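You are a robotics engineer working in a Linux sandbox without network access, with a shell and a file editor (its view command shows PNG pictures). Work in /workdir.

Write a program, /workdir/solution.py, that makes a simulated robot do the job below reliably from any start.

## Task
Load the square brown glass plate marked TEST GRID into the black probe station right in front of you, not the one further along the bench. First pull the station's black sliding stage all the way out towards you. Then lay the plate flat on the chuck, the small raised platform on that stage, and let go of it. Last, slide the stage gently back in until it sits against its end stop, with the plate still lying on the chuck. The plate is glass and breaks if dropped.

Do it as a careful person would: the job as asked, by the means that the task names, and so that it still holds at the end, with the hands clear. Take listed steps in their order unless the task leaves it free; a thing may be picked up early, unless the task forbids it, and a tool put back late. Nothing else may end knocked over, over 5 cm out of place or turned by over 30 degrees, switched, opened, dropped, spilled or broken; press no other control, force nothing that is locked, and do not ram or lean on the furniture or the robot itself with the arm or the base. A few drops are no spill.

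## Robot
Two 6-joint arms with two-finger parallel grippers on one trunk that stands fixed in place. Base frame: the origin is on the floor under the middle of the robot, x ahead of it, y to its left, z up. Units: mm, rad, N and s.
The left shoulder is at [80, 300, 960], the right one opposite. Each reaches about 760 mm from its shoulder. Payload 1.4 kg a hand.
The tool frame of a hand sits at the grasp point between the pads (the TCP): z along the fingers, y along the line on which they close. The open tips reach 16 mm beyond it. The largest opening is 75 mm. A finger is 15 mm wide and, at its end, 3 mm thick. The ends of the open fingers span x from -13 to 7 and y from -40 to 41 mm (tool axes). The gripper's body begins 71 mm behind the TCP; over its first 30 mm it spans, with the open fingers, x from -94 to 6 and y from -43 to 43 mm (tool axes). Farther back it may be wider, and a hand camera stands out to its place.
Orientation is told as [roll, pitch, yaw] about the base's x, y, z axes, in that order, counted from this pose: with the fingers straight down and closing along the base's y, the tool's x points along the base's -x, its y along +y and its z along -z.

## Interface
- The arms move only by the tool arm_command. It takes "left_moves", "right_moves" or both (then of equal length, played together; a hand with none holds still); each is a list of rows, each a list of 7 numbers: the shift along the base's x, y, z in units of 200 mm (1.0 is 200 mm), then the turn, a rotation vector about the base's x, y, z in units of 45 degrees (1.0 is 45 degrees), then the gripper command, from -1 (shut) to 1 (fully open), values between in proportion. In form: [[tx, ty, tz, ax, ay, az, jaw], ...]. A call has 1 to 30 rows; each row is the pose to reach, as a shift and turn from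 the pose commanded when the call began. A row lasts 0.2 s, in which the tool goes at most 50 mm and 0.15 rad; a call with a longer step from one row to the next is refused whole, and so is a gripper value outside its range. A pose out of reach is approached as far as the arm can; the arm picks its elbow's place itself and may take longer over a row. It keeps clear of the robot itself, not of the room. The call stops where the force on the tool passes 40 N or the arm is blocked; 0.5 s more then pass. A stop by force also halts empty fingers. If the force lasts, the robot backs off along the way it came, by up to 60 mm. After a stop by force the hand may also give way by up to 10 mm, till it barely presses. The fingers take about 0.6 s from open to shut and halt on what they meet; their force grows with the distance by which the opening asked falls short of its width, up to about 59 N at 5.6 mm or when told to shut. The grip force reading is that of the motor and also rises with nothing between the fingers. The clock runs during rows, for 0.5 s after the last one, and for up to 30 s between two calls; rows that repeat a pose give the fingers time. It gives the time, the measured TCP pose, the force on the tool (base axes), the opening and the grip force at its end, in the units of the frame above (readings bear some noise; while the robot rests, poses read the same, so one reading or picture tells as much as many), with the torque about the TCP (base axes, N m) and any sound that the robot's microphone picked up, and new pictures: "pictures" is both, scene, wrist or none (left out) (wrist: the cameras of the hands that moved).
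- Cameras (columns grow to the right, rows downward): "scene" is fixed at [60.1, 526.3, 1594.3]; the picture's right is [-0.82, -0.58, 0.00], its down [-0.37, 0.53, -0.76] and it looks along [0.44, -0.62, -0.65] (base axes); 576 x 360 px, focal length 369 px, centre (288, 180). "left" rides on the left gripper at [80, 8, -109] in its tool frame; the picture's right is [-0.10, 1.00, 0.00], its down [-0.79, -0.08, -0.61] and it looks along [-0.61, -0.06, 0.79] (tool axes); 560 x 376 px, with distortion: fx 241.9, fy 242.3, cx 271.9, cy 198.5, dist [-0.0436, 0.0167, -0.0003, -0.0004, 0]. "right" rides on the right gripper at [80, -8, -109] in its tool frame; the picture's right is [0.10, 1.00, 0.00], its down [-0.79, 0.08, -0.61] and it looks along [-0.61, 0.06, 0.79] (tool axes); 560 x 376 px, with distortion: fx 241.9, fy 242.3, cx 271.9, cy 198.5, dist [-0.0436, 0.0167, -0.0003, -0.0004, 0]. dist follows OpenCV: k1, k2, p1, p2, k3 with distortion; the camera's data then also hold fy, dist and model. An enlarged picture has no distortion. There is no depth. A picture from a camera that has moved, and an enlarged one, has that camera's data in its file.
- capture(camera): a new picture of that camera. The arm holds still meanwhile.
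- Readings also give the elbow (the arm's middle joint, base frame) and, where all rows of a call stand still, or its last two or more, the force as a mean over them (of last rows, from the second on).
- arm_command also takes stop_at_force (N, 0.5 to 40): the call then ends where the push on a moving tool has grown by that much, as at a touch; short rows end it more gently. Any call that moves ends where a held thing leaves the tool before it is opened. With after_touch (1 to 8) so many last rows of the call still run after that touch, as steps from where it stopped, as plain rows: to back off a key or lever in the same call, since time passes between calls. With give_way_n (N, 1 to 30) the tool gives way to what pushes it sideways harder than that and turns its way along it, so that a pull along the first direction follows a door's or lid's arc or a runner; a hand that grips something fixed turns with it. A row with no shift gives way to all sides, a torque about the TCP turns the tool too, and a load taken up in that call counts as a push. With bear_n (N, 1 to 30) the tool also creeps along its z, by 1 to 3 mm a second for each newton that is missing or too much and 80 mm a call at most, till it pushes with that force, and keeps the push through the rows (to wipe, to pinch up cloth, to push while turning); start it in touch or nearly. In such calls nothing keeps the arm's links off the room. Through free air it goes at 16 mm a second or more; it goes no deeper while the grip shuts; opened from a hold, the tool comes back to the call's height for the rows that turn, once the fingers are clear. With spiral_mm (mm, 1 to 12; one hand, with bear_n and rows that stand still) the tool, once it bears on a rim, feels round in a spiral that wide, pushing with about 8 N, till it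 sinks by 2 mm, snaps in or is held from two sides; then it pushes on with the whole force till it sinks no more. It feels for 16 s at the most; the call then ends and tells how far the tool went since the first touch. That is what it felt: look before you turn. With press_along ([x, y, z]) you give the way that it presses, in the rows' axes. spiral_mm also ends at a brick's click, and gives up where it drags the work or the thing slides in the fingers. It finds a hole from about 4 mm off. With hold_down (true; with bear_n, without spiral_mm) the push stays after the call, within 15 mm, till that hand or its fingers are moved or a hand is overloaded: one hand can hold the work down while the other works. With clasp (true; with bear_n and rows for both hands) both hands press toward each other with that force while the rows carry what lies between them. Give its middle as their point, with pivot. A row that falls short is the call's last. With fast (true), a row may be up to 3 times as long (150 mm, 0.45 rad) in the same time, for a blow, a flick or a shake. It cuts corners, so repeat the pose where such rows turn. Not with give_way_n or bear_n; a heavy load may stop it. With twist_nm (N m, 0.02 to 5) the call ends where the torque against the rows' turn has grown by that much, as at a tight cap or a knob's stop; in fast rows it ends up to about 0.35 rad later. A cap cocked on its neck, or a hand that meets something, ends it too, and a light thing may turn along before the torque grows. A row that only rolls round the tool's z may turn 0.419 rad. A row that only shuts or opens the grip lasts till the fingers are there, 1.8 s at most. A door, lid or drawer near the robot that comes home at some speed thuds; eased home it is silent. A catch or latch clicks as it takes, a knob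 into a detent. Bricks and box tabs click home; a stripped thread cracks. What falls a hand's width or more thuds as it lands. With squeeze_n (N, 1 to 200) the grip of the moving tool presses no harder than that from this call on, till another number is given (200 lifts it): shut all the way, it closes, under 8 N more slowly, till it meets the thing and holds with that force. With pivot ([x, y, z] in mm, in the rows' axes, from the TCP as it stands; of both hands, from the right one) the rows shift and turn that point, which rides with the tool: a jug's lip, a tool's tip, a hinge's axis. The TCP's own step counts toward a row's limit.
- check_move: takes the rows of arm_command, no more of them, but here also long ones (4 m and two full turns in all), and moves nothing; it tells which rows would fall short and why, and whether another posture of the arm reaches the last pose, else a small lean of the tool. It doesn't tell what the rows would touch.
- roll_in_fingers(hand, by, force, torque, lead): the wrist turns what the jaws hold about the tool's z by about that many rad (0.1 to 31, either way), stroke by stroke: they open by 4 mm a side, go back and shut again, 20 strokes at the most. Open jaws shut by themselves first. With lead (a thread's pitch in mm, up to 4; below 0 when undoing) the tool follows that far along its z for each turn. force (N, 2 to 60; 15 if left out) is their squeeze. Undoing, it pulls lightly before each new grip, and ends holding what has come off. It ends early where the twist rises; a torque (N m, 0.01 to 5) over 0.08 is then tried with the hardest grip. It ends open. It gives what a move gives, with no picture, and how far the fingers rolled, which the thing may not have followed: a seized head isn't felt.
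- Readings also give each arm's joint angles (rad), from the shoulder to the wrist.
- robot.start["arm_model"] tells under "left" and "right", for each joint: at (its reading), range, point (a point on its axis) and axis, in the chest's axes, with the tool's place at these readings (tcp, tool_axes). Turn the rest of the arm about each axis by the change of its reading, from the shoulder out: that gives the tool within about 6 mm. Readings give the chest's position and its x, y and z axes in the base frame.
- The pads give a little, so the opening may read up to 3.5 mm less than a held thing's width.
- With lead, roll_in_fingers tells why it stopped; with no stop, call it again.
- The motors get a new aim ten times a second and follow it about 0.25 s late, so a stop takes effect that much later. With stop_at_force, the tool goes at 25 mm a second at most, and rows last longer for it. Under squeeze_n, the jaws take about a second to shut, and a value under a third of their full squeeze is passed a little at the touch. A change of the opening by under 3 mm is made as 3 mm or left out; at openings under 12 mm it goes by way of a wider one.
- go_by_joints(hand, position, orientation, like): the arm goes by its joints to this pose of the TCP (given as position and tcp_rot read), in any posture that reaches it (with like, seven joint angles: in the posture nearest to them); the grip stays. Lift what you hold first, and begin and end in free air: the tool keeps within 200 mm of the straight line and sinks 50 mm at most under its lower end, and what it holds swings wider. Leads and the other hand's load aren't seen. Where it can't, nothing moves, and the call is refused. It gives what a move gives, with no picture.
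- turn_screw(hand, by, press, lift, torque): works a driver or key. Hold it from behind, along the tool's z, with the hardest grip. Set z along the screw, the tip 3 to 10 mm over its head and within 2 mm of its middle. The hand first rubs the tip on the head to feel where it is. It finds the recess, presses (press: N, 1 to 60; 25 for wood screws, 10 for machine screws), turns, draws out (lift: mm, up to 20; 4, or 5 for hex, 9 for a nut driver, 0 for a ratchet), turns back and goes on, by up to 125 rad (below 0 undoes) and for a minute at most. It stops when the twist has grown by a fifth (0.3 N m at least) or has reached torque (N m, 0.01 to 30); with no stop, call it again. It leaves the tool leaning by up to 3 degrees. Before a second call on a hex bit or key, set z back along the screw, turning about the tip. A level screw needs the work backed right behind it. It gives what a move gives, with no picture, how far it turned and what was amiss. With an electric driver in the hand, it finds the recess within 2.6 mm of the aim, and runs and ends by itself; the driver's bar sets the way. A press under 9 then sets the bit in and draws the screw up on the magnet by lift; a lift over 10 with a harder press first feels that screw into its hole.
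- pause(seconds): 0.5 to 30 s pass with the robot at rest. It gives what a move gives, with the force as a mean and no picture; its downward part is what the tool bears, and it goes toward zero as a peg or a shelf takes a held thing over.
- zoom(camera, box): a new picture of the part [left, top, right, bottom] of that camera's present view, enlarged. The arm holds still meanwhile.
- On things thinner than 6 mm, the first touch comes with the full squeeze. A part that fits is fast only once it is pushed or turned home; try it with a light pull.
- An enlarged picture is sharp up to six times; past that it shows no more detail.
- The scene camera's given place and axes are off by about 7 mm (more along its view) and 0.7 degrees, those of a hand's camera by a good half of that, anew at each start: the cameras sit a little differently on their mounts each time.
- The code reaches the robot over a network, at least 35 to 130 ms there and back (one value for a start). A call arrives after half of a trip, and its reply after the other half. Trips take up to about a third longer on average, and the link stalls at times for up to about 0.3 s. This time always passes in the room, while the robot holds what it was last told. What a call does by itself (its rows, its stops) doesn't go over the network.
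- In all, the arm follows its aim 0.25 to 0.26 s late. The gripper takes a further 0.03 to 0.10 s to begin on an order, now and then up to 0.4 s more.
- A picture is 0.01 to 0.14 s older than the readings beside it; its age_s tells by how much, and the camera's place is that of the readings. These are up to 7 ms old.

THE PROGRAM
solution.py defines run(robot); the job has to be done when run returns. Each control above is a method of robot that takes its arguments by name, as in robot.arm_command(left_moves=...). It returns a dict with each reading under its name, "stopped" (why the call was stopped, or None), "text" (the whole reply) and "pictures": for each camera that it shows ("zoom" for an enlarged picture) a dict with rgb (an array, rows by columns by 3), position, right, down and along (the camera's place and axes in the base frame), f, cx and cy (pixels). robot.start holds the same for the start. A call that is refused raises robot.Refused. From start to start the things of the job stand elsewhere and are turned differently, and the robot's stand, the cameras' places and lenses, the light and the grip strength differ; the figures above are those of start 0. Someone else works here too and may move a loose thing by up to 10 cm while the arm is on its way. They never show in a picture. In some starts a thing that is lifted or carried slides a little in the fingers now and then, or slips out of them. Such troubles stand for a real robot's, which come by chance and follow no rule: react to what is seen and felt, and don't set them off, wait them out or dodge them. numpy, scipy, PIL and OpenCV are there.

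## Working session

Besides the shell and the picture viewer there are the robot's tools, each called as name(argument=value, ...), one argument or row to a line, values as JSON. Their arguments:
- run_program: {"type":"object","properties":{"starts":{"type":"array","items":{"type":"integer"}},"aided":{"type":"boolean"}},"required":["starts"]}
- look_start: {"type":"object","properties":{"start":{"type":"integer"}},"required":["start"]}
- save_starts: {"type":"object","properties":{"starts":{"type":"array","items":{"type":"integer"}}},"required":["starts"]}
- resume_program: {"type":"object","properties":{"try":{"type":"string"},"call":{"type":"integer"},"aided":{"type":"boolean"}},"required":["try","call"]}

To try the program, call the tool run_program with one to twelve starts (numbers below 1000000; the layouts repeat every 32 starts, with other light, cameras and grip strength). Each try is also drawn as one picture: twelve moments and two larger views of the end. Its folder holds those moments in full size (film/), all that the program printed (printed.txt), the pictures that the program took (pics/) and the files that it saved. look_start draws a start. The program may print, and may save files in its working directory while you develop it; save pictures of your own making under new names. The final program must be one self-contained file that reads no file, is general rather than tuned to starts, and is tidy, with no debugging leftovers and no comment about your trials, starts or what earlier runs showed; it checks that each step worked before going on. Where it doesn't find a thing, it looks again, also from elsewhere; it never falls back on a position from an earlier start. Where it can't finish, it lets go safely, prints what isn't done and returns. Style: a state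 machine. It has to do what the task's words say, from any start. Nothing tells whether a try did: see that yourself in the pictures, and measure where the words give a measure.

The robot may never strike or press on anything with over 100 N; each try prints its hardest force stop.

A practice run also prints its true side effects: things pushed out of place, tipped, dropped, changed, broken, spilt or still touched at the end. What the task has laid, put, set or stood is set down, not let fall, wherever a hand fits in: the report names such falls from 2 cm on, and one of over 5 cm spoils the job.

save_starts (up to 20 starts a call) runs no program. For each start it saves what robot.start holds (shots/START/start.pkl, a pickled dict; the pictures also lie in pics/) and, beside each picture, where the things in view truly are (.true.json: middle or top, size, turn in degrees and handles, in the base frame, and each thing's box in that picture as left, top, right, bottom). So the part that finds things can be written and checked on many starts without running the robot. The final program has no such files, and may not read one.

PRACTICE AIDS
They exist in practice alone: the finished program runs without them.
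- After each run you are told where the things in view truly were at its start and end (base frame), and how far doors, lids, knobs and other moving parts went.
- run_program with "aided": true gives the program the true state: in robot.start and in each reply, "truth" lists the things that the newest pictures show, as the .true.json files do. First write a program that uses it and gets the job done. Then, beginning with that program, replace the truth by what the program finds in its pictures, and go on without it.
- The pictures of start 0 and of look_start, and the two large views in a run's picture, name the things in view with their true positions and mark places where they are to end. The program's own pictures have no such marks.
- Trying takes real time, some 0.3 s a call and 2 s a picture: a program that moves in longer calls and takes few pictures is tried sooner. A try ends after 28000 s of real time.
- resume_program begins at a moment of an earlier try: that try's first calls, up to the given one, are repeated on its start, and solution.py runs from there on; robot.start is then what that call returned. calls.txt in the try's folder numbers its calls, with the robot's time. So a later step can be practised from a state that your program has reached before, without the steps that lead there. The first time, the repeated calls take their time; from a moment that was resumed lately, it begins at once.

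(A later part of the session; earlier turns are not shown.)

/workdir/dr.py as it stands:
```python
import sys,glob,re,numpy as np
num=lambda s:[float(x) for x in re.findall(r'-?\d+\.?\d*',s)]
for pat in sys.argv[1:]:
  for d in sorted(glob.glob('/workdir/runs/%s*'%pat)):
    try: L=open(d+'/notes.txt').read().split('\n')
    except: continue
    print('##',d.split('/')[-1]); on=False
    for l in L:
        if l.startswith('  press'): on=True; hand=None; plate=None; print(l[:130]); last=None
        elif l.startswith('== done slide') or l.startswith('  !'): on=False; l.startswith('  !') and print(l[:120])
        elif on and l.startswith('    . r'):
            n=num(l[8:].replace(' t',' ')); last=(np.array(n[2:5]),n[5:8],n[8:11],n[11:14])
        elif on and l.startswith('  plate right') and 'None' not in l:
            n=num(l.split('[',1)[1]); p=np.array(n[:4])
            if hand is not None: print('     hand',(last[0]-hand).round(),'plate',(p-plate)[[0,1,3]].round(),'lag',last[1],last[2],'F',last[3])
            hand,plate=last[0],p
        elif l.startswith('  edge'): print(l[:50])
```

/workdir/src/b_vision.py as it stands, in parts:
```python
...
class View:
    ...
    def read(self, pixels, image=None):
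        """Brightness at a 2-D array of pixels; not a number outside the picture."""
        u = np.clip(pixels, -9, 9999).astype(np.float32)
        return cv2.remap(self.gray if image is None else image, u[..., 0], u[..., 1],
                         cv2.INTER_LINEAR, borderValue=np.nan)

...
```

run_program(
  starts=[70,102,101,82,98],
)

```text
start 70: the program ran to its end; ended at 230 s after 187 calls; force stops 0; side effects: none; picture: runs/033_start70/film.png
truly, at the start (base frame, mm): probe station 2 stage middle [809.0, 40.0, 1009.0], slid to 0.0 (shut 0.0, open 190.0); photomask middle [558.0, -126.0, 901.0], turned 75.0 degrees; probe station 2 chuck top [810.0, 40.0, 1105.0], turned -90.0 degrees; breakdown tester lead middle [561.0, 217.0, 918.0]; ohmmeter lead middle [578.0, 248.0, 981.0]; breakdown tester range knob middle [613.0, 350.0, 947.0], turned to 0.0 degrees (shut 0.0, open 180.0); probe station 2 vacuum switch middle [607.0, 165.0, 977.0], turned to -0.0 degrees (shut 0.0, open 50.0); ohmmeter range knob middle [618.0, 350.0, 1047.0], turned to 0.0 degrees (shut 0.0, open 180.0); ohmmeter run button middle [625.0, 398.0, 1052.0], slid to -0.0 (shut 0.0, open 4.0); probe station 2 ring light switch middle [607.0, -87.0, 977.0], turned to -0.0 degrees (shut 0.0, open 50.0); breakdown tester power switch middle [612.0, 542.0, 944.0], turned to -0.0 degrees (shut 0.0, open 50.0); ohmmeter power switch middle [617.0, 542.0, 1044.0], turned to -0.0 degrees (shut 0.0, open 50.0); breakdown tester middle [760.0, 410.0, 950.0], turned -90.0 degrees; ohmmeter middle [765.0, 410.0, 1050.0], turned -90.0 degrees
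truly, at the end (base frame, mm): probe station 2 stage middle [809.0, 40.0, 1009.0], slid to -0.0 (shut 0.0, open 190.0); photomask middle [809.0, 39.0, 1106.0], turned 96.0 degrees; probe station 2 chuck top [810.0, 40.0, 1105.0], turned -90.0 degrees; ohmmeter lead middle [578.0, 248.0, 981.0]; breakdown tester lead middle [561.0, 217.0, 918.0]; probe station 2 vacuum switch middle [607.0, 165.0, 977.0], turned to -0.0 degrees (shut 0.0, open 50.0); ohmmeter range knob middle [618.0, 350.0, 1047.0], turned to 0.0 degrees (shut 0.0, open 180.0); ohmmeter run button middle [625.0, 398.0, 1052.0], slid to -0.0 (shut 0.0, open 4.0); breakdown tester range knob middle [613.0, 350.0, 947.0], turned to 0.0 degrees (shut 0.0, open 180.0); computer mouse middle [620.0, -740.0, 919.0], turned -10.0 degrees; probe station 2 ring light switch middle [607.0, -87.0, 977.0], turned to -0.0 degrees (shut 0.0, open 50.0); capacitance meter power switch middle [612.0, -833.0, 944.0], turned to -0.0 degrees (shut 0.0, open 50.0); ohmmeter power switch middle [617.0, 542.0, 1044.0], turned to -0.0 degrees (shut 0.0, open 50.0)
truly, parts that move: probe station 2 stage slides from 0 (shut) to 190 (open) mm: 0 at the start, 0 to 190 on the way, -0 at the end; breakdown tester range knob turns from 0 (shut) to 180 (open) degrees: 0 at the start, 0 to 0 on the way, 0 at the end; probe station 2 vacuum switch turns from 0 (shut) to 50 (open) degrees: -0 at the start, -0 to -0 on the way, -0 at the end; ohmmeter range knob turns from 0 (shut) to 180 (open) degrees: 0 at the start, 0 to 0 on the way, 0 at the end; ohmmeter run button slides from 0 (shut) to 4 (open) mm: -0 at the start, -0 to -0 on the way, -0 at the end; probe station 2 ring light switch turns from 0 (shut) to 50 (open)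 degrees: -0 at the start, -0 to -0 on the way, -0 at the end; breakdown tester power switch turns from 0 (shut) to 50 (open) degrees: -0 at the start, -0 to -0 on the way, -0 at the end; ohmmeter power switch turns from 0 (shut) to 50 (open) degrees: -0 at the start, -0 to -0 on the way, -0 at the end
Done.

start 102: the program ran to its end; ended at 231 s after 179 calls; force stops 0; side effects: none; picture: runs/033_start102/film.png
truly, at the start (base frame, mm): probe station 2 stage middle [809.0, 40.0, 1009.0], slid to 0.0 (shut 0.0, open 190.0); photomask middle [558.0, -126.0, 901.0], turned 75.0 degrees; probe station 2 chuck top [810.0, 40.0, 1105.0], turned -90.0 degrees; breakdown tester lead middle [561.0, 217.0, 918.0]; ohmmeter lead middle [578.0, 248.0, 981.0]; breakdown tester range knob middle [613.0, 350.0, 947.0], turned to 0.0 degrees (shut 0.0, open 180.0); breakdown tester run button middle [620.0, 398.0, 952.0], slid to -0.0 (shut 0.0, open 4.0); probe station 2 vacuum switch middle [607.0, 165.0, 977.0], turned to -0.0 degrees (shut 0.0, open 50.0); ohmmeter range knob middle [618.0, 350.0, 1047.0], turned to 0.0 degrees (shut 0.0, open 180.0); ohmmeter run button middle [625.0, 398.0, 1052.0], slid to -0.0 (shut 0.0, open 4.0); probe station 2 ring light switch middle [607.0, -87.0, 977.0], turned to -0.0 degrees (shut 0.0, open 50.0); breakdown tester middle [760.0, 410.0, 950.0], turned -90.0 degrees; ohmmeter middle [765.0, 410.0, 1050.0], turned -90.0 degrees; lab stool middle [620.0, -130.0, 333.0], turned -110.0 degrees
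truly, at the end (base frame, mm): probe station 2 stage middle [809.0, 40.0, 1009.0], slid to -0.0 (shut 0.0, open 190.0); photomask middle [809.0, 38.0, 1106.0], turned 95.0 degrees; probe station 2 chuck top [810.0, 40.0, 1105.0], turned -90.0 degrees; ohmmeter lead middle [578.0, 248.0, 981.0]; breakdown tester lead middle [561.0, 217.0, 918.0]; probe station 2 vacuum switch middle [607.0, 165.0, 977.0], turned to -0.0 degrees (shut 0.0, open 50.0); ohmmeter range knob middle [618.0, 350.0, 1047.0], turned to 0.0 degrees (shut 0.0, open 180.0); ohmmeter run button middle [625.0, 398.0, 1052.0], slid to -0.0 (shut 0.0, open 4.0); breakdown tester range knob middle [613.0, 350.0, 947.0], turned to 0.0 degrees (shut 0.0, open 180.0); breakdown tester run button middle [620.0, 398.0, 952.0], slid to -0.0 (shut 0.0, open 4.0); computer mouse middle [620.0, -740.0, 919.0], turned -10.0 degrees; probe station 2 ring light switch middle [607.0, -87.0, 977.0], turned to -0.0 degrees (shut 0.0, open 50.0); capacitance meter power switch middle [612.0, -833.0, 944.0], turned to -0.0 degrees (shut 0.0, open 50.0)
truly, parts that move: probe station 2 stage slides from 0 (shut) to 190 (open) mm: 0 at the start, 0 to 190 on the way, -0 at the end; breakdown tester range knob turns from 0 (shut) to 180 (open) degrees: 0 at the start, 0 to 0 on the way, 0 at the end; breakdown tester run button slides from 0 (shut) to 4 (open) mm: -0 at the start, -0 to -0 on the way, -0 at the end; probe station 2 vacuum switch turns from 0 (shut) to 50 (open) degrees: -0 at the start, -0 to -0 on the way, -0 at the end; ohmmeter range knob turns from 0 (shut) to 180 (open) degrees: 0 at the start, 0 to 0 on the way, 0 at the end; ohmmeter run button slides from 0 (shut) to 4 (open) mm: -0 at the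 start, -0 to -0 on the way, -0 at the end; probe station 2 ring light switch turns from 0 (shut) to 50 (open) degrees: -0 at the start, -0 to -0 on the way, -0 at the end; probe station 2 probe lift lever turns from 0 (shut) to 36 (open) degrees: 36 at the start, 36 to 36 on the way, 36 at the end
Done.

start 101: the program ran to its end; ended at 257 s after 203 calls; force stops 0; side effects: none; picture: runs/033_start101/film.png
truly, at the start (base frame, mm): probe station 2 stage middle [809.0, -10.0, 1009.0], slid to 0.0 (shut 0.0, open 190.0); photomask middle [558.0, -222.0, 901.0], turned 173.0 degrees; probe station 2 chuck top [810.0, -10.0, 1105.0], turned -90.0 degrees; breakdown tester lead middle [561.0, 167.0, 918.0]; breakdown tester range knob middle [613.0, 300.0, 947.0], turned to 0.0 degrees (shut 0.0, open 180.0); ohmmeter lead middle [578.0, 198.0, 981.0]; breakdown tester run button middle [620.0, 348.0, 952.0], slid to -0.0 (shut 0.0, open 4.0); ohmmeter range knob middle [618.0, 300.0, 1047.0], turned to 0.0 degrees (shut 0.0, open 180.0); ohmmeter run button middle [625.0, 348.0, 1052.0], slid to -0.0 (shut 0.0, open 4.0); probe station 2 vacuum switch middle [607.0, 115.0, 977.0], turned to -0.0 degrees (shut 0.0, open 50.0); ohmmeter power switch middle [617.0, 492.0, 1044.0], turned to -0.0 degrees (shut 0.0, open 50.0); breakdown tester middle [760.0, 360.0, 950.0], turned -90.0 degrees; ohmmeter middle [765.0, 360.0, 1050.0], turned -90.0 degrees; lab stool middle [620.0, -180.0, 333.0], turned -110.0 degrees
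truly, at the end (base frame, mm): probe station 2 stage middle [809.0, -10.0, 1009.0], slid to -0.0 (shut 0.0, open 190.0); photomask middle [809.0, -10.0, 1106.0], turned -174.0 degrees; probe station 2 chuck top [810.0, -10.0, 1105.0], turned -90.0 degrees; ohmmeter lead middle [578.0, 198.0, 981.0]; ohmmeter range knob middle [618.0, 300.0, 1047.0], turned to 0.0 degrees (shut 0.0, open 180.0); breakdown tester lead middle [561.0, 167.0, 918.0]; probe station 2 vacuum switch middle [607.0, 115.0, 977.0], turned to -0.0 degrees (shut 0.0, open 50.0); ohmmeter run button middle [625.0, 348.0, 1052.0], slid to -0.0 (shut 0.0, open 4.0); breakdown tester range knob middle [613.0, 300.0, 947.0], turned to 0.0 degrees (shut 0.0, open 180.0); breakdown tester run button middle [620.0, 348.0, 952.0], slid to -0.0 (shut 0.0, open 4.0); ohmmeter power switch middle [617.0, 492.0, 1044.0], turned to -0.0 degrees (shut 0.0, open 50.0); computer mouse middle [620.0, -790.0, 919.0], turned -10.0 degrees; probe station 2 ring light switch middle [607.0, -137.0, 977.0], turned to -0.0 degrees (shut 0.0, open 50.0); ohmmeter middle [765.0, 360.0, 1050.0], turned -90.0 degrees
truly, parts that move: probe station 2 stage slides from 0 (shut) to 190 (open) mm: 0 at the start, 0 to 190 on the way, -0 at the end; breakdown tester range knob turns from 0 (shut) to 180 (open) degrees: 0 at the start, 0 to 0 on the way, 0 at the end; breakdown tester run button slides from 0 (shut) to 4 (open) mm: -0 at the start, -0 to -0 on the way, -0 at the end; ohmmeter range knob turns from 0 (shut) to 180 (open) degrees: 0 at the start, 0 to 0 on the way, 0 at the end; ohmmeter run button slides from 0 (shut) to 4 (open) mm: -0 at the start, -0 to -0 on the way, -0 at the end; probe station 2 vacuum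 switch turns from 0 (shut) to 50 (open) degrees: -0 at the start, -0 to -0 on the way, -0 at the end; ohmmeter power switch turns from 0 (shut) to 50 (open) degrees: -0 at the start, -0 to -0 on the way, -0 at the end; probe station 2 ring light switch turns from 0 (shut) to 50 (open) degrees: -0 at the start, -0 to -0 on the way, -0 at the end
pull_stage: the left hand was stopped: stopped in row 2 (left hand): the arm was blocked (hand on something outside); the commanded pose is now the measured one
Done.

start 82: the program ran to its end; ended at 178 s after 138 calls; force stops 0; side effects: none; picture: runs/033_start82/film.png
truly, at the start (base frame, mm): probe station 2 stage middle [809.0, -10.0, 1009.0], slid to 0.0 (shut 0.0, open 190.0); photomask middle [624.0, -358.0, 901.0], turned 89.0 degrees; probe station 2 chuck top [810.0, -10.0, 1105.0], turned -90.0 degrees; breakdown tester lead middle [561.0, 167.0, 918.0]; breakdown tester range knob middle [613.0, 300.0, 947.0], turned to 0.0 degrees (shut 0.0, open 180.0); ohmmeter lead middle [578.0, 198.0, 981.0]; breakdown tester run button middle [620.0, 348.0, 952.0], slid to -0.0 (shut 0.0, open 4.0); ohmmeter range knob middle [618.0, 300.0, 1047.0], turned to 0.0 degrees (shut 0.0, open 180.0); probe station 2 ring light switch middle [607.0, -137.0, 977.0], turned to -0.0 degrees (shut 0.0, open 50.0); ohmmeter run button middle [625.0, 348.0, 1052.0], slid to -0.0 (shut 0.0, open 4.0); breakdown tester power switch middle [612.0, 492.0, 944.0], turned to -0.0 degrees (shut 0.0, open 50.0); probe station 2 vacuum switch middle [607.0, 115.0, 977.0], turned to -0.0 degrees (shut 0.0, open 50.0); ohmmeter power switch middle [617.0, 492.0, 1044.0], turned to -0.0 degrees (shut 0.0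, open 50.0); breakdown tester middle [760.0, 360.0, 950.0], turned -90.0 degrees; ohmmeter middle [765.0, 360.0, 1050.0], turned -90.0 degrees; lab stool middle [620.0, -180.0, 333.0], turned -110.0 degrees
truly, at the end (base frame, mm): probe station 2 stage middle [809.0, -10.0, 1009.0], slid to -0.0 (shut 0.0, open 190.0); photomask middle [809.0, -8.0, 1106.0], turned 95.0 degrees; probe station 2 chuck top [810.0, -10.0, 1105.0], turned -90.0 degrees; ohmmeter lead middle [578.0, 198.0, 981.0]; ohmmeter range knob middle [618.0, 300.0, 1047.0], turned to 0.0 degrees (shut 0.0, open 180.0); breakdown tester lead middle [561.0, 167.0, 918.0]; probe station 2 vacuum switch middle [607.0, 115.0, 977.0], turned to -0.0 degrees (shut 0.0, open 50.0); ohmmeter run button middle [625.0, 348.0, 1052.0], slid to -0.0 (shut 0.0, open 4.0); breakdown tester range knob middle [613.0, 300.0, 947.0], turned to 0.0 degrees (shut 0.0, open 180.0); breakdown tester run button middle [620.0, 348.0, 952.0], slid to -0.0 (shut 0.0, open 4.0); ohmmeter power switch middle [617.0, 492.0, 1044.0], turned to -0.0 degrees (shut 0.0, open 50.0); computer mouse middle [620.0, -790.0, 919.0], turned -10.0 degrees; breakdown tester power switch middle [612.0, 492.0, 944.0], turned to -0.0 degrees (shut 0.0, open 50.0)
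truly, parts that move: probe station 2 stage slides from 0 (shut) to 190 (open) mm: 0 at the start, 0 to 190 on the way, -0 at the end; breakdown tester range knob turns from 0 (shut) to 180 (open) degrees: 0 at the start, 0 to 0 on the way, 0 at the end; breakdown tester run button slides from 0 (shut) to 4 (open) mm: -0 at the start, -0 to -0 on the way, -0 at the end; ohmmeter range knob turns from 0 (shut) to 180 (open) degrees: 0 at the start, 0 to 0 on the way, 0 at the end; probe station 2 ring light switch turns from 0 (shut) to 50 (open) degrees: -0 at the start, -0 to -0 on the way, -0 at the end; ohmmeter run button slides from 0 (shut) to 4 (open) mm: -0 at the start, -0 to -0 on the way, -0 at the end; breakdown tester power switch turns from 0 (shut) to 50 (open) degrees: -0 at the start, -0 to -0 on the way, -0 at the end; probe station 2 vacuum switch turns from 0 (shut) to 50 (open) degrees: -0 at the start, -0 to -0 on the way, -0 at the end
Done.

start 98: the program ran to its end; ended at 237 s after 186 calls; force stops 0; side effects: none; picture: runs/033_start98/film.png
truly, at the start (base frame, mm): probe station 2 stage middle [809.0, 90.0, 1009.0], slid to 0.0 (shut 0.0, open 190.0); photomask middle [565.0, -248.0, 901.0], turned 146.0 degrees; probe station 2 chuck top [810.0, 90.0, 1105.0], turned -90.0 degrees; breakdown tester lead middle [561.0, 267.0, 918.0]; probe station 2 vacuum switch middle [607.0, 215.0, 977.0], turned to -0.0 degrees (shut 0.0, open 50.0); breakdown tester range knob middle [613.0, 400.0, 947.0], turned to 0.0 degrees (shut 0.0, open 180.0); breakdown tester run button middle [620.0, 448.0, 952.0], slid to -0.0 (shut 0.0, open 4.0); probe station 2 ring light switch middle [607.0, -37.0, 977.0],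 turned to -0.0 degrees (shut 0.0, open 50.0); breakdown tester middle [760.0, 460.0, 950.0], turned -90.0 degrees; ohmmeter middle [765.0, 460.0, 1050.0], turned -90.0 degrees; computer mouse middle [620.0, -690.0, 919.0], turned -10.0 degrees
truly, at the end (base frame, mm): probe station 2 stage middle [809.0, 90.0, 1009.0], slid to -0.0 (shut 0.0, open 190.0); photomask middle [808.0, 89.0, 1106.0], turned 95.0 degrees; probe station 2 chuck top [810.0, 90.0, 1105.0], turned -90.0 degrees; probe station 2 vacuum switch middle [607.0, 215.0, 977.0], turned to -0.0 degrees (shut 0.0, open 50.0); breakdown tester lead middle [561.0, 267.0, 918.0]; computer mouse middle [620.0, -690.0, 919.0], turned -10.0 degrees; probe station 2 ring light switch middle [607.0, -37.0, 977.0], turned to -0.0 degrees (shut 0.0, open 50.0); capacitance meter power switch middle [612.0, -783.0, 944.0], turned to -0.0 degrees (shut 0.0, open 50.0)
truly, parts that move: probe station 2 stage slides from 0 (shut) to 190 (open) mm: 0 at the start, 0 to 190 on the way, -0 at the end; probe station 2 vacuum switch turns from 0 (shut) to 50 (open) degrees: -0 at the start, -0 to -0 on the way, -0 at the end; breakdown tester range knob turns from 0 (shut) to 180 (open) degrees: 0 at the start, 0 to 0 on the way, 0 at the end; breakdown tester run button slides from 0 (shut) to 4 (open) mm: -0 at the start, -0 to -0 on the way, -0 at the end; probe station 2 ring light switch turns from 0 (shut) to 50 (open) degrees: -0 at the start, -0 to -0 on the way, -0 at the end; ohmmeter range knob turns from 0 (shut) to 180 (open) degrees: 0 at the start, 0 to 0 on the way, 0 at the end; probe station 2 probe lift lever turns from 0 (shut) to 36 (open) degrees: 36 at the start, 36 to 36 on the way, 36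 at the end; ohmmeter run button slides from 0 (shut) to 4 (open) mm: -0 at the start, -0 to -0 on the way, -0 at the end
slide_plate: the plate is no longer where it was
Done.
```

```bash
cd /workdir && python3 dr.py 033 | grep -v edge | cut -c1-100
```

```text
## 033_start101
  ! play Trouble('the left hand was stopped: stopped in row 2 (left hand): the arm was blocked (hand
  ! pull_stage Trouble('the left hand was stopped: stopped in row 2 (left hand): the arm was blocked
  press [ 550.9 -221.7  923.5] 72.0 yaw 0 dip 57 [-31.  -0.  -0.] 0.0 9
     hand [ -3.   1. -19.] plate [-1.  1.  0.] lag [-7.6, -0.0, -17.7] [-0.4, 2.4, -0.2] F [4.7, 0.8
     hand [-19.   1.   0.] plate [-16.   1.  -2.] lag [-19.8, -0.8, -18.1] [-0.3, 4.8, -0.3] F [6.0,
     hand [-15.  -0.  -0.] plate [-12.  -1.  -3.] lag [-19.6, -0.6, -17.9] [-0.2, 4.7, -0.4] F [6.3,
     hand [ -7. -63.   0.] plate [ -0. -59.   6.] lag [-12.9, -6.8, -17.9] [-0.9, 4.3, -0.6] F [1.9,
  press [ 523.  -279.4  924.3] 72.0 yaw -17 dip 57 [-2.  28.5  0. ] 28.0 9
     hand [ -3.   2. -22.] plate [0. 1. 0.] lag [-7.3, 1.0, -16.7] [0.2, 2.3, 0.2] F [2.9, 0.3, 6.7]
     hand [ 4. 18. -1.] plate [  10.   20. -344.] lag [-12.3, 6.4, -16.3] [0.2, 4.0, 1.7] F [-4.7, -
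     hand [-5. -2.  1.] plate [ 0. -2.  0.] lag [-16.2, -0.1, -17.1] [-0.4, 4.0, 0.5] F [2.3, 0.3, 4
     hand [-1. -2. -0.] plate [ 0. -2. -0.] lag [-16.6, -2.9, -17.0] [-0.0, 4.1, 0.2] F [3.4, 0.5, 4
  press [ 534.4 -258.5  924.3] 72.0 yaw -7 dip 57 [-14.    8.1   0. ] 12.0 9
     hand [ -5.   0. -22.] plate [-0.  1.  0.] lag [-8.4, 1.0, -16.3] [0.1, 2.4, 0.2] F [3.7, 1.9, 7
     hand [-5.  2.  0.] plate [-0.  2.  2.] lag [-16.6, 4.5, -16.8] [0.2, 4.4, 1.8] F [4.1, -0.8, 3.
     hand [-11.   3.  -0.] plate [-6.  3.  2.] lag [-18.6, 4.5, -16.7] [-0.1, 4.8, 1.4] F [-0.3, -0.
     hand [-3. -3.  0.] plate [-1. -2.  0.] lag [-18.5, -4.3, -16.9] [-0.1, 4.7, -0.1] F [4.2, 2.0, 
## 033_start102
  press [ 553.  -129.1  918.9] 72.0 yaw 19 dip 52 [-31.    0.3  -0. ] 0.0 9
     hand [  0.   1. -20.] plate [1. 2. 0.] lag [-9.9, -5.1, -20.2] [-1.4, 3.3, -0.0] F [3.8, 1.6, 5
     hand [-22.   0.  -0.] plate [-19.   1.   0.] lag [-19.0, -4.6, -20.2] [-2.1, 4.9, 0.1] F [4.9, 
     hand [ -5. -69.  -0.] plate [ -5. -67.  14.] lag [-18.8, -13.2, -19.8] [-2.2, 5.4, -0.9] F [2.8
  press [ 532.1 -195.3  920. ] 72.0 yaw -15 dip 57 [ -8.2 -20.8   0. ] 24.0 9
     hand [ -1.   2. -19.] plate [-0.  2.  0.] lag [-9.1, 1.0, -18.5] [0.4, 2.8, 0.1] F [4.1, 2.3, 7
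     hand [ -0. -28.   0.] plate [  8. -28.  10.] lag [-17.1, 5.6, -19.1] [0.2, 4.6, 1.9] F [0.2, -1
     hand [-8. -7.  0.] plate [-2. -5.  1.] lag [-22.8, 4.5, -19.4] [-0.3, 5.7, 1.2] F [3.3, -1.3, 4
     hand [-3. -3.  0.] plate [-1. -2.  1.] lag [-23.1, -4.7, -19.6] [-0.3, 5.7, 0.3] F [4.7, 1.4, 3
  press [ 535.3 -226.6  920. ] 72.0 yaw -7 dip 57 [-12.   -0.3   0. ] 11.0 9
     hand [ -1.   1. -20.] plate [1. 1. 0.] lag [-10.0, 1.7, -18.9] [-0.0, 3.1, 0.3] F [3.3, 0.2, 6.
     hand [-4. -6. -0.] plate [ 2. -6.  2.] lag [-18.2, 7.2, -19.1] [0.1, 5.0, 1.9] F [1.1, -1.8, 3.
     hand [-10.   2.   0.] plate [-5.  2.  3.] lag [-21.8, 3.3, -19.2] [-0.1, 5.2, 1.4] F [3.5, -1.1
     hand [-9.  0. -0.] plate [-7.  0. -0.] lag [-21.8, 2.5, -19.1] [-0.1, 5.4, 0.7] F [4.6, -0.9, 3
## 033_start70
  press [ 554.1 -128.   917.9] 72.0 yaw 19 dip 52 [-31.    0.4  -0. ] 0.0 9
     hand [  0.   1. -20.] plate [ 2.  2. -0.] lag [-11.2, -5.0, -20.0] [-1.4, 3.2, -0.3] F [3.3, 1.
     hand [-22.   1.   0.] plate [-19.   1.   1.] lag [-20.2, -5.2, -20.4] [-2.2, 4.9, 0.1] F [5.8, 
     hand [-13.  -1.   0.] plate [-10.   0.   1.] lag [-19.7, -4.4, -20.3] [-2.1, 4.9, 0.3] F [6.4, 
  press [ 530.7 -127.7  917. ] 72.0 yaw -2 dip 52 [ -6.5 -87.5   0. ] 37.0 9
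     hand [  1.   2. -19.] plate [2. 3. 0.] lag [-11.1, -2.1, -20.4] [-0.6, 3.3, 0.0] F [3.8, 1.8, 5
     hand [ -2. -93.   0.] plate [  8. -87.  10.] lag [-14.3, -3.1, -21.1] [-0.8, 5.1, 0.5] F [-2.5,
     hand [-3. -9. -0.] plate [-0. -6. -0.] lag [-12.6, -8.3, -20.6] [-1.1, 4.7, -1.0] F [-5.0, 1.4,
  press [ 541.  -217.8  917.9] 72.0 yaw -17 dip 57 [-16.   -0.2   0. ] 27.0 9
     hand [ -0.   1. -17.] plate [1. 1. 0.] lag [-10.0, 2.1, -19.6] [0.5, 3.0, 0.2] F [5.8, 1.1, 6.3
     hand [-6. -4.  0.] plate [ 2. -3. 12.] lag [-19.1, 5.7, -20.4] [0.2, 5.1, 1.8] F [2.7, 0.7, 3.5
     hand [-11. -11.  -0.] plate [-3. -8.  1.] lag [-21.8, 0.7, -20.4] [-0.3, 5.8, 0.2] F [3.0, -1.2
     hand [-1. -4.  0.] plate [ 0. -3. -0.] lag [-22.2, -2.9, -20.4] [-0.3, 5.9, -0.1] F [3.7, 1.1, 
  press [ 541.1 -228.   917.8] 72.0 yaw -9 dip 57 [-16.   -0.2   0. ] 14.0 9
     hand [ -1.   0. -19.] plate [ 1.  0. -0.] lag [-10.0, 1.8, -19.9] [0.0, 3.4, 0.2] F [2.5, 0.4, 
     hand [-5. -5. -0.] plate [ 1. -5.  2.] lag [-20.3, 6.3, -20.0] [0.0, 5.1, 2.0] F [1.2, -0.8, 4.
     hand [-13.  -1.   1.] plate [-6.  1.  2.] lag [-24.1, 5.8, -20.8] [-0.2, 5.9, 1.7] F [3.7, -2.4
     hand [-6. -3. -0.] plate [-4. -2.  2.] lag [-21.7, -7.1, -20.8] [-0.7, 5.9, -1.0] F [-0.9, 2.1,
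## 033_start82
  press [ 633.5 -359.7  919.5] 72.0 yaw -15 dip 57 [-96.7 108.8   0. ] 24.0 9
     hand [  0.   0. -14.] plate [-0.  0. -0.] lag [-11.1, 2.6, -21.5] [0.8, 3.5, -0.1] F [5.2, -0.2
     hand [-85. 105.  -2.] plate [-84. 105.  22.] lag [-22.8, 5.5, -19.6] [0.5, 5.6, 1.4] F [4.6, -0
     hand [-11.   5.  -0.] plate [-10.   4.   0.] lag [-23.9, 3.5, -19.5] [0.2, 6.0, 0.8] F [4.6, -0
## 033_start98
  press [ 577.4 -253.   917. ] 72.0 yaw 19 dip 57 [-38.    4.2   0. ] -32.0 9
  ! slide_plate Trouble('the plate is no longer where it was')
  press [ 592.9 -315.5  916.4] 72.0 yaw 19 dip 57 [-53.8  66.5   0. ] -32.0 9
     hand [ -0.  -1. -15.] plate [ 1. -2. -0.] lag [-10.4, -1.3, -21.5] [-0.8, 3.3, -0.4] F [3.1, 0.
     hand [-40.  64.  -1.] plate [-26.  63. -12.] lag [-24.4, 4.5, -20.4] [-0.2, 6.5, 0.5] F [5.4, -
     hand [-15. -17.   0.] plate [-15. -20.  -8.] lag [-23.3, -7.8, -20.6] [-0.4, 6.5, -1.7] F [8.3,
     hand [-0. -2.  0.] plate [-2. -1. -1.] lag [-24.4, -7.5, -20.8] [-0.7, 6.7, -1.4] F [0.8, 0.8, 
     hand [-1. -2. -0.] plate [-1. -2. -0.] lag [-24.7, -6.1, -20.6] [-0.5, 6.8, -1.5] F [2.5, -0.1,
  press [ 549.7 -276.5  917.1] 72.0 yaw 7 dip 57 [-10.9  26.7   0. ] -12.0 9
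     hand [  2.  -2. -16.] plate [ 3. -2.  1.] lag [-13.1, 0.4, -20.1] [-0.3, 3.9, -0.1] F [2.8, 0.4
     hand [-4. 24. -0.] plate [-4. 23. -4.] lag [-19.9, 4.5, -19.5] [-0.1, 5.7, 0.3] F [-4.0, -2.8, 
     hand [-7.  7.  0.] plate [-9.  7. -4.] lag [-18.8, 2.2, -19.9] [-0.1, 5.6, 0.2] F [-3.0, -2.5, 
```

```bash
cd /workdir && sed -n '/done calibrate/,/done check_pulled/p' runs/033_start101/notes.txt | cut -c1-150; tail -3 runs/033_start101/notes.txt; grep "cal " runs/033_start101/notes.txt | tail -1; grep -n "plate \(left\|right\|scene\)" runs/033_start101/notes.txt | head -14 | cut -c1-90; ls runs/033_start101/film
```

```text
== done calibrate t43 out 0.0 
    . l 7 t45 [ 419.4  122.5 1327.6] lag [ 0.6 -2.5  2.3] [0.3 0.1 0.1] F [-2.1  5.1 -9. ] gap 74.9 0.1 
  capture left v12
  chuck left v13 [ 794.6    1.4 1101.9] yaw 0.5 tilt [0. 0.] 
== done find_station t45 out 0.0 
  handle [ 691.    13.4 1000.9] dip 24
    . l 9 t47 [ 537.4   50.  1069.1] lag [ 2.5 -2.5  2.3] [-0.9 -0.4 -0.3] F [-4.   3.7 -1.8] gap 45.1 0.0 
    . l 6 t49 [ 648.3   25.  1027.7] lag [ 3.  -2.8 -8.3] [ 0.7  0.6 -0.1] F [-11.4   8.3  -3.5] gap 45.1 0.1 
    . l 1 t50 [ 651.8   21.1 1017.5] lag [ 2.2 -1.4 -6.2] [ 0.5  0.4 -0.1] F [ 1.1 -0.6 -0.4] gap 45.1 0.0 
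    . l 3 t51 [ 674.5   14.4 1008.2] lag [ 1.8  0.2 -7.2] [ 0.6  0.8 -0.3] F [-11.6   7.5  -1.4] gap 45.1 0.1 
    . l 1 t52 [ 675.6   15.6 1008.2] lag [-0.5  2.1 -6.2] [ 0.5  0.8 -0.4] F [ 2.1 -2.4  1.8] gap 45.1 0.1 
    . l 1 t53 [673.3  17.3 996.5] lag [-0.9  2.5  6.6] [-0.3 -0.1 -0.3] F [ 7.5 -5.6  0.7] gap 45.1 0.3 
    . l 2 t54 [ 672.    18.6 1000.3] lag [-0.1  1.6 15.7] [-1.1 -1.1 -0.1] F [-6.2  3.7 -2.3] gap 45.1 0.1 
    . l 1 t55 [ 673.1   18.5 1010.5] lag [ 0.1  0.5 14.4] [-1.1 -1.  -0.1] F [-1.9  1.9 -2.7] gap 45.1 0.0 
    . l 2 t56 [ 686.7   14.8 1031.9] lag [  5.1  -0.4 -15.6] [ 0.4  1.1 -0.1] F [-16.8   9.6  -0.9] gap 45.1 0.4 
    . l 3 t57 [ 688.1   13.3 1030.4] lag [  8.8  -0.6 -45. ] [ 0.7  2.9 -1.5] F [-8.2  0.5  7. ] gap 45.1 0.0 
    . l 3 t58 [ 689.3   12.8 1028.1] lag [ 11.4  -0.4 -72.2] [ 1.   4.9 -3.3] F [-6.7 -2.4 12.5] gap 44.8 0.1 
    . l 3 t60 [ 689.7   12.9 1025.8] lag [ 13.6  -0.3 -97. ] [ 0.9  7.2 -5. ] F [-23.1   5.4  13.3] gap 44.8 0.1 
    . l 3 t61 [ 690.5   12.5 1023.6] lag [  15.     0.2 -119.8] [ 0.7  9.5 -6.6] F [-22.4   2.8  19.5] gap 44.8 0.1 
    . l 2 t62 [ 691.5   12.5 1022.1] lag [  15.2    0.8 -141. ] [ 0.2 11.4 -8.2] F [-29.3   5.7  20.1] gap 44.8 0.0 
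  ! play Trouble('the left hand was stopped: stopped in row 2 (left hand): the arm was blocked (hand on something outside); the commanded pose is now 
  ! pull_stage Trouble('the left hand was stopped: stopped in row 2 (left hand): the arm was blocked (hand on something outside); the commanded pose i
    . r 1 t64 [ 328.2 -521.4 1081.4] lag [0.8 0.4 1.3] [ 0.3 -0.2  0. ] F [-2.3  2.1 -3.6] gap 74.9 0.1 
    . r 3 t65 [ 328.3 -521.4 1081.5] lag [0.7 0.4 1.2] [ 0.3 -0.2  0. ] F [-2.   1.5 -3.1] gap 74.9 0.1 
    . r 1 t66 [ 328.7 -521.5 1080.3] lag [ 1.3  1.5 -0.4] [ 0.9 -0.1 -0. ] F [-0.2 -0.7 -0.1] gap 74.9 0.0 
    . l 2 t67 [ 691.4   10.5 1025.1] lag [-2.   7.3 -0.9] [1.1 0.6 1.5] F [-10.1   7.1  -3.9] gap 45.1 0.5 
    . l 3 t68 [ 691.5   10.4 1025.2] lag [-2.1  7.4 -1. ] [1.1 0.6 1.5] F [-8.7  6.  -2.3] gap 45.1 0.4 
    . l 5 t70 [ 648.9   15.1 1027.3] lag [-4.8 12.7 16.3] [ 0.5 -0.3  2.5] F [ 0.5 -0.4 -1.4] gap 45.1 0.1 
    . l 5 t72 [ 605.4   25.5 1055.5] lag [-5.7 12.3  8.1] [0.5 0.3 2.4] F [ 9.7 -6.5  2.3] gap 45.1 0.1 
    . l 5 t73 [ 560.2   33.9 1075. ] lag [-5.3 14.1  8.2] [1.  0.1 2.7] F [ 5.  -4.5  1.4] gap 45.1 0.1 
    . l 5 t75 [ 517.    43.4 1100.9] lag [-6.4 14.9  1.9] [1.5 1.2 2.7] F [ 5.2 -3.9  1.7] gap 45.1 0.2 
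    . l 7 t77 [ 345.5  184.9 1130.5] lag [-4.9 14.9 -1.3] [2.1 1.2 2.1] F [ 0.8 -0.5  0.7] gap 45.1 0.0 
== done recover t77 out 0.0 
    . l 7 t79 [ 417.2  121.3 1327. ] lag [ 2.7 -1.2  3. ] [ 0.1 -0.2  0.2] F [-3.6  3.7 -7.9] gap 45.1 0.1 
  chuck left v14 [ 795.9    2.6 1101.9] yaw 0.5 tilt [0. 0.] 
== done check_pulled t79 out -1.3 
errors left [-3.5  1.  10.8] [-0.2  0.2  0.2 -0.4  0.6  0.   4.8  0.7  1.1]
errors right [ 0.7 -0.2  0.6] [-0.1  0.1  0.1  0.1 -0.2  0.2  2.5 -0.   1.4]
errors scene [12.3  1.4  4.9] [-0.   0.3 -0.2]
  cal 34 [0, 0, 0, 0, 1, 3, 3, 3, 3, 3]
6:  plate right v1 [ 564.5 -224.3  918.4] yaw 174.3 tilt [-2.6  1.2] 
9:  plate right v2 [ 548.7 -222.2  905. ] yaw 173.6 tilt [-0.  -0.1] 
12:  plate right v3 [ 547.6 -222.9  905.2] yaw 173.3 tilt [-0.2 -0. ] 
15:  plate scene v4 [ 564.4 -211.5  910.5] yaw 173.3 tilt [-0.3 -0.1] 
18:  plate left v5 None [ 549.6 -222.3  907.1]
19:  plate left v6 [ 543.9 -240.3  947.1] yaw -98.5 tilt [-4.4  3.5] 
22:  plate left v7 [ 536.5 -210.6  906.5] yaw 172.8 tilt [-0.1 -0.4] 
25:  plate left v8 [ 546.9 -207.4  912.4] yaw 174.0 tilt [-0.1 -0.1] 
28:  plate left v9 [ 533.1 -218.8  907.9] yaw 172.9 tilt [ 0.4 -0.3] 
32:  plate right v10 [ 547.9 -220.4  907.8] yaw 173.4 tilt [-0.2 -0. ] 
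35:  plate right v11 [ 547.  -219.2  905.9] yaw 173.5 tilt [-0.2  0. ] 
104:  plate right v16 [ 547.6 -217.8  906.8] yaw 173.8 tilt [-0. -0.] 
108:  plate right v18 [ 547.8 -221.7  906.3] yaw 173.4 tilt [ 0.1 -0.1] 
115:  plate right v20 [ 546.9 -220.   908.6] yaw 173.4 tilt [-0.2  0.1] 
00_0s.png
01_17s.png
02_33s.png
03_50s.png
04_67s.png
05_84s.png
06_109s.png
07_133s.png
08_160s.png
09_188s.png
10_225s.png
11_257s.png
```

```bash
cd /workdir && awk '/done check_pulled/{c++} c==1' runs/033_start101/notes.txt | cut -c1-150; awk '/done check_laid/{c++} c==1' runs/033_start101/notes.txt | head -16 | cut -c1-150; python3 - <<'E'
import cv2,numpy as np
ims=[cv2.imread('/workdir/runs/033_start101/film/%s.png'%n) for n in ('03_50s','04_67s','05_84s')]
print(ims[0].shape)
h,w=ims[0].shape[:2]
out=[cv2.resize((255*(i[int(.25*h):int(.75*h),int(.22*w):int(.58*w)]/255.)**.55).astype(np.uint8),None,fx=420/(.36*w),fy=420/(.36*w),interpolation=cv2.INTER_CUBIC) for i in ims]
cv2.imwrite('/workdir/v/m.png',np.hstack(out))
E
```

```text
== done check_pulled t79 out -1.3 
  handle [ 692.4   13.5 1000.9] dip 24
    . l 9 t81 [ 539.1   51.3 1064.2] lag [ 1.9 -3.7  7.1] [-1.3 -0.7  0.3] F [-5.2  3.9 -1.6] gap 45.1 0.1 
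    . l 6 t83 [ 649.4   23.8 1022.5] lag [ 3.1 -1.5 -3. ] [ 0.3  0.3 -0.1] F [-9.4  6.1 -2.5] gap 45.1 0.1 
    . l 1 t84 [ 652.2   22.9 1019.4] lag [ 3.2 -1.9 -2.9] [0.  0.1 0.1] F [-11.4   6.9  -1.9] gap 45.1 0.1 
    . l 3 t85 [ 674.7   17.4 1010.2] lag [ 3.2 -1.4 -4. ] [ 0.2  0.6 -0.1] F [-11.4   6.8  -2.5] gap 45.1 0.1 
    . l 2 t86 [ 692.6   14.6 1001.8] lag [ 2.9 -2.6 -3.9] [ 0.3  0.5 -0.2] F [-13.3   6.8  -2.1] gap 45.1 0.0 
    . l 3 t87 [ 694.3   13.3 1005.2] lag [ 1.4 -1.4 -7.5] [ 1.5  0.7 -0.4] F [-4.1  2.1  0. ] gap 9.8 53.2 
    . l 20 t92 [ 523.1   10.  1005.6] lag [-6.6 -0.1 -8.3] [2.2 1.7 0. ] F [ 6.8 -3.7  1. ] gap 9.8 52.9 
    . l 2 t93 [ 522.5    9.6 1005.7] lag [-9.4  0.2 -8.5] [2.2 1.7 0. ] F [ 6.8 -2.2  0.5] gap 9.8 53.1 
    . l 2 t94 [ 516.7    9.8 1005.6] lag [-7.2 -0.  -8.3] [2.2 1.8 0. ] F [ 6.8 -3.3  1. ] gap 9.8 53.0 
    . l 2 t95 [ 512.6    9.6 1005.5] lag [-6.6  0.1 -8.2] [2.1 1.8 0. ] F [ 7.  -3.7  0.4] gap 9.8 52.5 
    . l 2 t96 [ 508.5    9.5 1005.6] lag [-5.9  0.2 -8.3] [2.2 1.8 0. ] F [ 7.3 -4.3  2. ] gap 9.8 52.6 
    . l 2 t97 [ 507.2    9.6 1005.7] lag [-8.2  0.  -8.5] [ 2.1  1.8 -0.1] F [ 8.4 -3.5  0.5] gap 9.8 53.1 
    . l 2 t98 [ 503.3    9.6 1005.5] lag [-7.8 -0.  -8.3] [ 2.1  1.9 -0.1] F [ 6.4 -3.4  1.5] gap 9.8 53.4 
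    . l 2 t99 [ 500.4    9.6 1005.7] lag [-8.4 -0.1 -8.5] [ 2.1  1.9 -0.1] F [ 8.4 -3.6  0.8] gap 9.8 53.1 
    . l 2 t100 [ 500.1    9.4 1005.8] lag [-11.5   0.1  -8.8] [ 2.3  2.2 -0. ] F [10.  -5.9  0.8] gap 9.8 52.6 
  creep True {'step': 3.5, 'stall': 4.0, 'free': 14.2, 'most': 32.2}
    . l 2 t101 [ 500.2    9.5 1006.6] lag [-8.2 -0.4  0.8] [0.2 0.6 0. ] F [10.5 -7.  -0.4] gap 9.8 53.2 
    . l 3 t102 [ 494.1    8.8 1002.2] lag [-2.2  0.5  5.4] [-0.6  0.   0.5] F [ 4.7 -2.4 -0.7] gap 44.8 0.1 
    . l 2 t103 [ 492.3   13.2 1008.4] lag [ 1.7 -2.2 12.7] [-1.4 -1.   0.8] F [-0.7  1.9 -3.1] gap 44.8 0.0 
    . l 1 t104 [ 492.1   13.3 1012.5] lag [ 0.7 -4.1 10.3] [-1.7 -1.1  0.3] F [ 4.  -3.3 -1.8] gap 44.8 0.1 
    . l 1 t105 [ 484.6   10.5 1016.7] lag [ 0.4 -1.7  6.9] [-1.2 -0.8  0.3] F [ 5.  -4.6  0.3] gap 44.8 0.1 
    . l 2 t106 [ 473.2   15.9 1017.4] lag [ 0.6 -2.3  7.5] [-1.2 -0.8  0.5] F [ 3.6 -3.7  0.8] gap 44.8 0.1 
    . l 1 t106 [ 459.2   20.  1020.2] lag [ 0.3 -1.4  4.4] [-0.5 -0.2  0.4] F [ 0.8  0.7 -0.4] gap 44.8 0.0 
== done pull_stage t106 out 192.9 
    . l 10 t109 [ 417.   121.4 1327.7] lag [ 3.  -1.4  2.3] [-0.1  0.3 -0. ] F [-3.5  0.9 -7.3] gap 44.8 0.1 
  chuck left v15 [ 607.9    1.1 1104.4] yaw 0.6 tilt [0. 0.] 
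    . l 7 t111 [ 336.1  203.5 1130.3] lag [ 3.7 -3.4 -0.2] [-0.7 -0.6  0.3] F [ 3.3 -0.7  4.3] gap 44.8 0.1 
== done check_laid t225 out 190.0 [0.4 0.4 0.9]
  handle [ 501.    11.7 1000.9] dip 24
    . l 6 t227 [ 458.4   22.3 1019.3] lag [ 1.2 -1.4  0.8] [-0.   0.1  0.4] F [-3.9  6.4 -1.6] gap 44.8 0.1 
    . l 1 t228 [ 458.7   22.4 1016.5] lag [ 2.2 -1.7  3. ] [-0.3 -0.1  0.4] F [-3.1  3.6  0.2] gap 44.8 0.0 
    . l 1 t229 [ 461.1   20.3 1021.5] lag [ 2.3 -1.4  0.9] [-0.3  0.1  0.7] F [-2.8  3.3 -0.8] gap 44.8 0.1 
    . l 3 t230 [ 481.9   18.8 1008.3] lag [ 3.4 -4.7  4. ] [-0.6 -0.6  0.1] F [-6.   6.8 -1. ] gap 44.8 0.0 
    . l 1 t231 [ 483.5   16.4 1008.7] lag [ 3.2 -5.4  4.6] [-0.7 -0.7 -0.2] F [-3.4  3.9 -0.9] gap 44.8 0.1 
    . l 2 t232 [ 500.2   11.2 1002.2] lag [ 4.3 -4.3  2.8] [-0.5 -0.7  0. ] F [-4.1  4.3  0.1] gap 44.8 0.0 
    . l 3 t233 [ 502.7   10.1 1005.5] lag [ 2.  -3.4 -0.7] [ 0.8  0.1 -0.4] F [-2.1  0.7 -0.6] gap 9.8 53.2 
    . l 20 t238 [ 676.1   11.9 1004.6] lag [ 6.3 -3.4  0.5] [ 0.8 -0.7 -1. ] F [-16.7  10.   -1.4] gap 9.8 53.5 
    . l 2 t239 [ 680.3   11.6 1004.8] lag [ 5.6 -3.   0.2] [ 0.8 -0.8 -1. ] F [-11.    6.3  -1.9] gap 9.8 53.2 
    . l 2 t240 [ 683.7   11.8 1004.9] lag [ 5.7 -3.2  0.2] [ 0.9 -0.8 -1. ] F [-10.9   4.9  -0.4] gap 9.8 52.6 
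    . l 2 t241 [ 687.    11.8 1005.1] lag [ 5.9 -3.2 -0.1] [ 0.9 -0.8 -1. ] F [-14.9   8.4  -3.4] gap 9.8 53.3 
    . l 2 t242 [ 690.3   11.7 1005.1] lag [ 6.  -3.  -0.1] [ 0.9 -0.9 -1. ] F [-10.2   4.9  -0.7] gap 9.8 53.1 
    . l 2 t243 [ 694.    11.4 1005.5] lag [ 5.9 -2.7 -0.4] [ 0.9 -0.9 -1. ] F [-10.9   6.9  -1.3] gap 9.8 53.0 
    . l 2 t244 [ 695.9   11.  1005.6] lag [ 7.4 -2.2 -0.5] [ 0.8 -1.3 -1. ] F [-11.7   6.   -1.4] gap 9.8 53.4 
(400, 640, 3)
```

View /workdir/v/m.png

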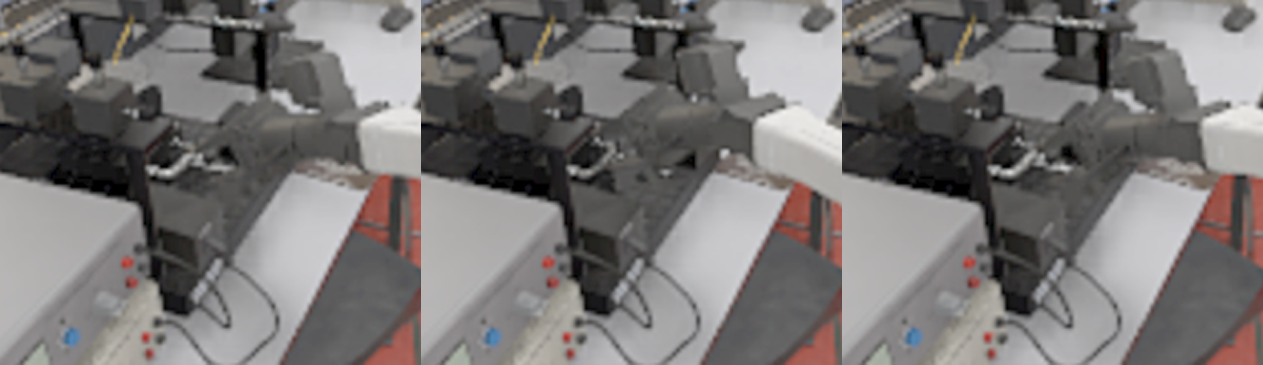

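```bash
cd /workdir && cat > ap.py <<'E'
import glob,re,sys,numpy as np
num=lambda l:np.array([float(v) for v in re.search(r'\[([^\]]*)\]',l).group(1).split()])
for pat in sys.argv[1:]:
  for d in sorted(glob.glob('runs/'+pat+'_*')):
    L=open(d+'/notes.txt').read().split('\n'); out=[]
    for i,l in enumerate(L):
        if l.startswith('  handle'):
            h=num(l); dip=np.radians(float(l.split()[-1])); n=[]
            for r in L[i+2:]:
                if not r.startswith('    . l') or float(r.split('gap')[1].split()[0])<30: break
                D=num(r)-h; n.append(int(round(D[2]*np.cos(dip)+D[0]*np.sin(dip)*1.02)))
            out.append('H'+','.join(map(str,n[:9])))
        if l.startswith('== done take_plate'):
            k=max(j for j in range(i) if L[j].startswith('  plate left')); z=num(L[k])[2]; n=[]
            for r in L[k+1:i]:
                if r.startswith('  plate right'): n.append('|')
                elif r.startswith('    . l'): n.append('%d'%round(num(r)[2]-z))
            out.append('P '+' '.join(n))
    print(d[5:].replace('start',''),'  '.join(out))
E
python3 ap.py '02[67]' '03[0-3]'
```

```text
026_37 H4,1,3,1,0  P 4 2 | 4 0 -1 |  H1,-1,-1,1
026_42 H2,2,3,2,3,3,-2  P 1 2 1 | 2 0 1 |  H0,-1,-1,-1,1
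026_47 H-2,5,4,0,-3,0,0  P 1 3 1 | 4 0 -1 |  H0,-3,3,3,1,-5,-1
026_50 H4,1,2,2,0  P 2 3 1 | 2 0 0 |  H1,1,-3,1,0
026_53 H-3,2,1,2,6,-3,-3,-5,-3  P 2 1 | 3 0 -2 -3 -2 -2 -2 -1 |  H-1,-3,2,-1
026_54 H-2,3,3,-1,2  P 4 3 -1 -1 0 -2 -1 | 4 -2 1 2 |  H-3,3,3,-4,2,2,1,-5,2
027_55 H-3,2,4,4,3,0,-6,3,3  P 4 1 0 -3 -2 -1 1 | 6 -2 0 0 |  H-1,-4,4,2,-3,3,2
027_56 H1,2,3,4,0,-3,2  P 5 1 0 -3 -3 -1 1 | 8 -3 -1 -1 -1 0 0 |  H1,0,-3,2,3,2,1,-6,1
027_57 H-2,4,4,-1,-1,0,2,3,0  P 2 3 | 5 0 0 |  H0,-2,0,1
027_58 H5,-1,2,1  P 2 3 -1 -1 | 3 0 -1 |  H-1,1,-2,1,0
027_59 H-3,6,0,2,1  P 3 0 -2 -2 2 0 2 | 3 0 3 3 1 -1 |  H-1,-2,1,0
027_60 H-2,2,4,2,1  P 3 5 -1 -11 0 | 10 -8 -3 -1 0 -1 |  H10,2,3,-1,-6,2,0
027_61 H-2,4,5,0,-4,0,1,2,1  P 1 1 | 4 0 -4 -3 0 0 |  H-1,-2,0,-1
027_62 H-1,1,4,4,0,-3,1  P 6 -1 0 0 0 -3 -4 | 4 0 1 1 |  H-1,-3,1,0
027_63 H-2,1,1,3,4,3,-2  P 3 2 0 0 0 -2 -2 | 3 -3 1 0 |  H-1,1,-2,3,2,2,-4,2
030_60 H-2,1,5,2,0  P 4 4 1 0 -2 -2 -2 | 1 0 2 0 |  H-1,-3,1,2
030_64 H-2,2,3,4,0,-1  P 6 1 0 -2 -5 0 0 | 6 0 1 1 |  H-2,2,-1,-1,3,3,-4,-4,-3
030_65 H6,0,-2,-1,1  P 2 2 | 5 1 3 |  H0,-2,1,0
030_66 H3,1,2,2  P 4 -1 | 3 0 -1 -1 -1 0 0 |  H1,-3,1,0
030_67 H-1,6,2,-4,-6,-4,-2,12,3  P 8 -1 -1 -1 0 0 1 | 4 -2 1 1 |  H0,2,-1,0
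030_68 H3,1,1,1,0  P 4 2 0 | 0 1 0 |  H0,-3,3,3,3,1,-7,1
031_65 H6,4,0,-4,1,-1,-2,-5,-7  P 3 3 0 | 0 2 2 |  H2,1,-2,3,2,0,-8,3,2
031_69 H3,1,3,3,-3,-4,-3,0,11  P 2 3 | 4 2 0 |  H1,-2,1,0
031_70 H5,-1,-2,-1,3,3,0,-1  P 3 -1 | 5 0 3 |  H2,-1,0,0
031_71 H5,0,0,1  P 3 0 | 4 1 4 |  H2,-1,0,0
031_72 H4,-1,0,1  P 3 2 -1 | 1 1 1 -6 -5 -3 0 0 |  H1,-1,-4,1,-1
031_73 H-3,0,1,0  P 5 0 0 -2 2 0 -2 | 1 -2 2 1 1 |  H-3,2,-1,0,2,4,0
031_74 H4,-2,-1,2,4,4,-3,-2,-1  P 3 0 | 2 -1 3 4 2 1 |  H2,1,-3,1,-2,2,3,1
031_76 H2,4,3,-1,-3,0,0  P 5 1 0 0 -2 -1 -1 | 4 -3 2 1 |  H1,-1,0,-1,2,2,0
032_71 H5,0,0,0  P 2 2 | 5 0 3 |  H0,-3,2,0
032_73 H-2,3,3,-2,-2,-3,-2,5,0  P 4 1 1 0 -2 1 0 | 1 -1 2 2 0 2 |  H0,-4,0,0
033_101 H7,-1,0,0,-11,-8,1,27,26  H2,0,1,1  P -1 4 0 | 2 2 -1 |  H-3,2,-1,0,1
033_102 H4,-1,1,2,1,-9,-8,-3,-1  P 3 0 | 4 1 1 |  H0,1,-2,4,0,-4,-3,1,4
033_70 H4,-1,0,0  P 1 2 1 | 3 0 0 -1 -2 -1 -2 4 |  H0,-3,1,0
033_82 H4,1,2,0,1  P 2 1 0 | 3 0 2 2 2 |  H1,0,0,1,-2,2
033_98 H5,-1,0,0,0  P 2 1 | 5 2 1 -6 -6 -4 -2 6 |  H0,-4,3,4,3,2,-8,3,4
```

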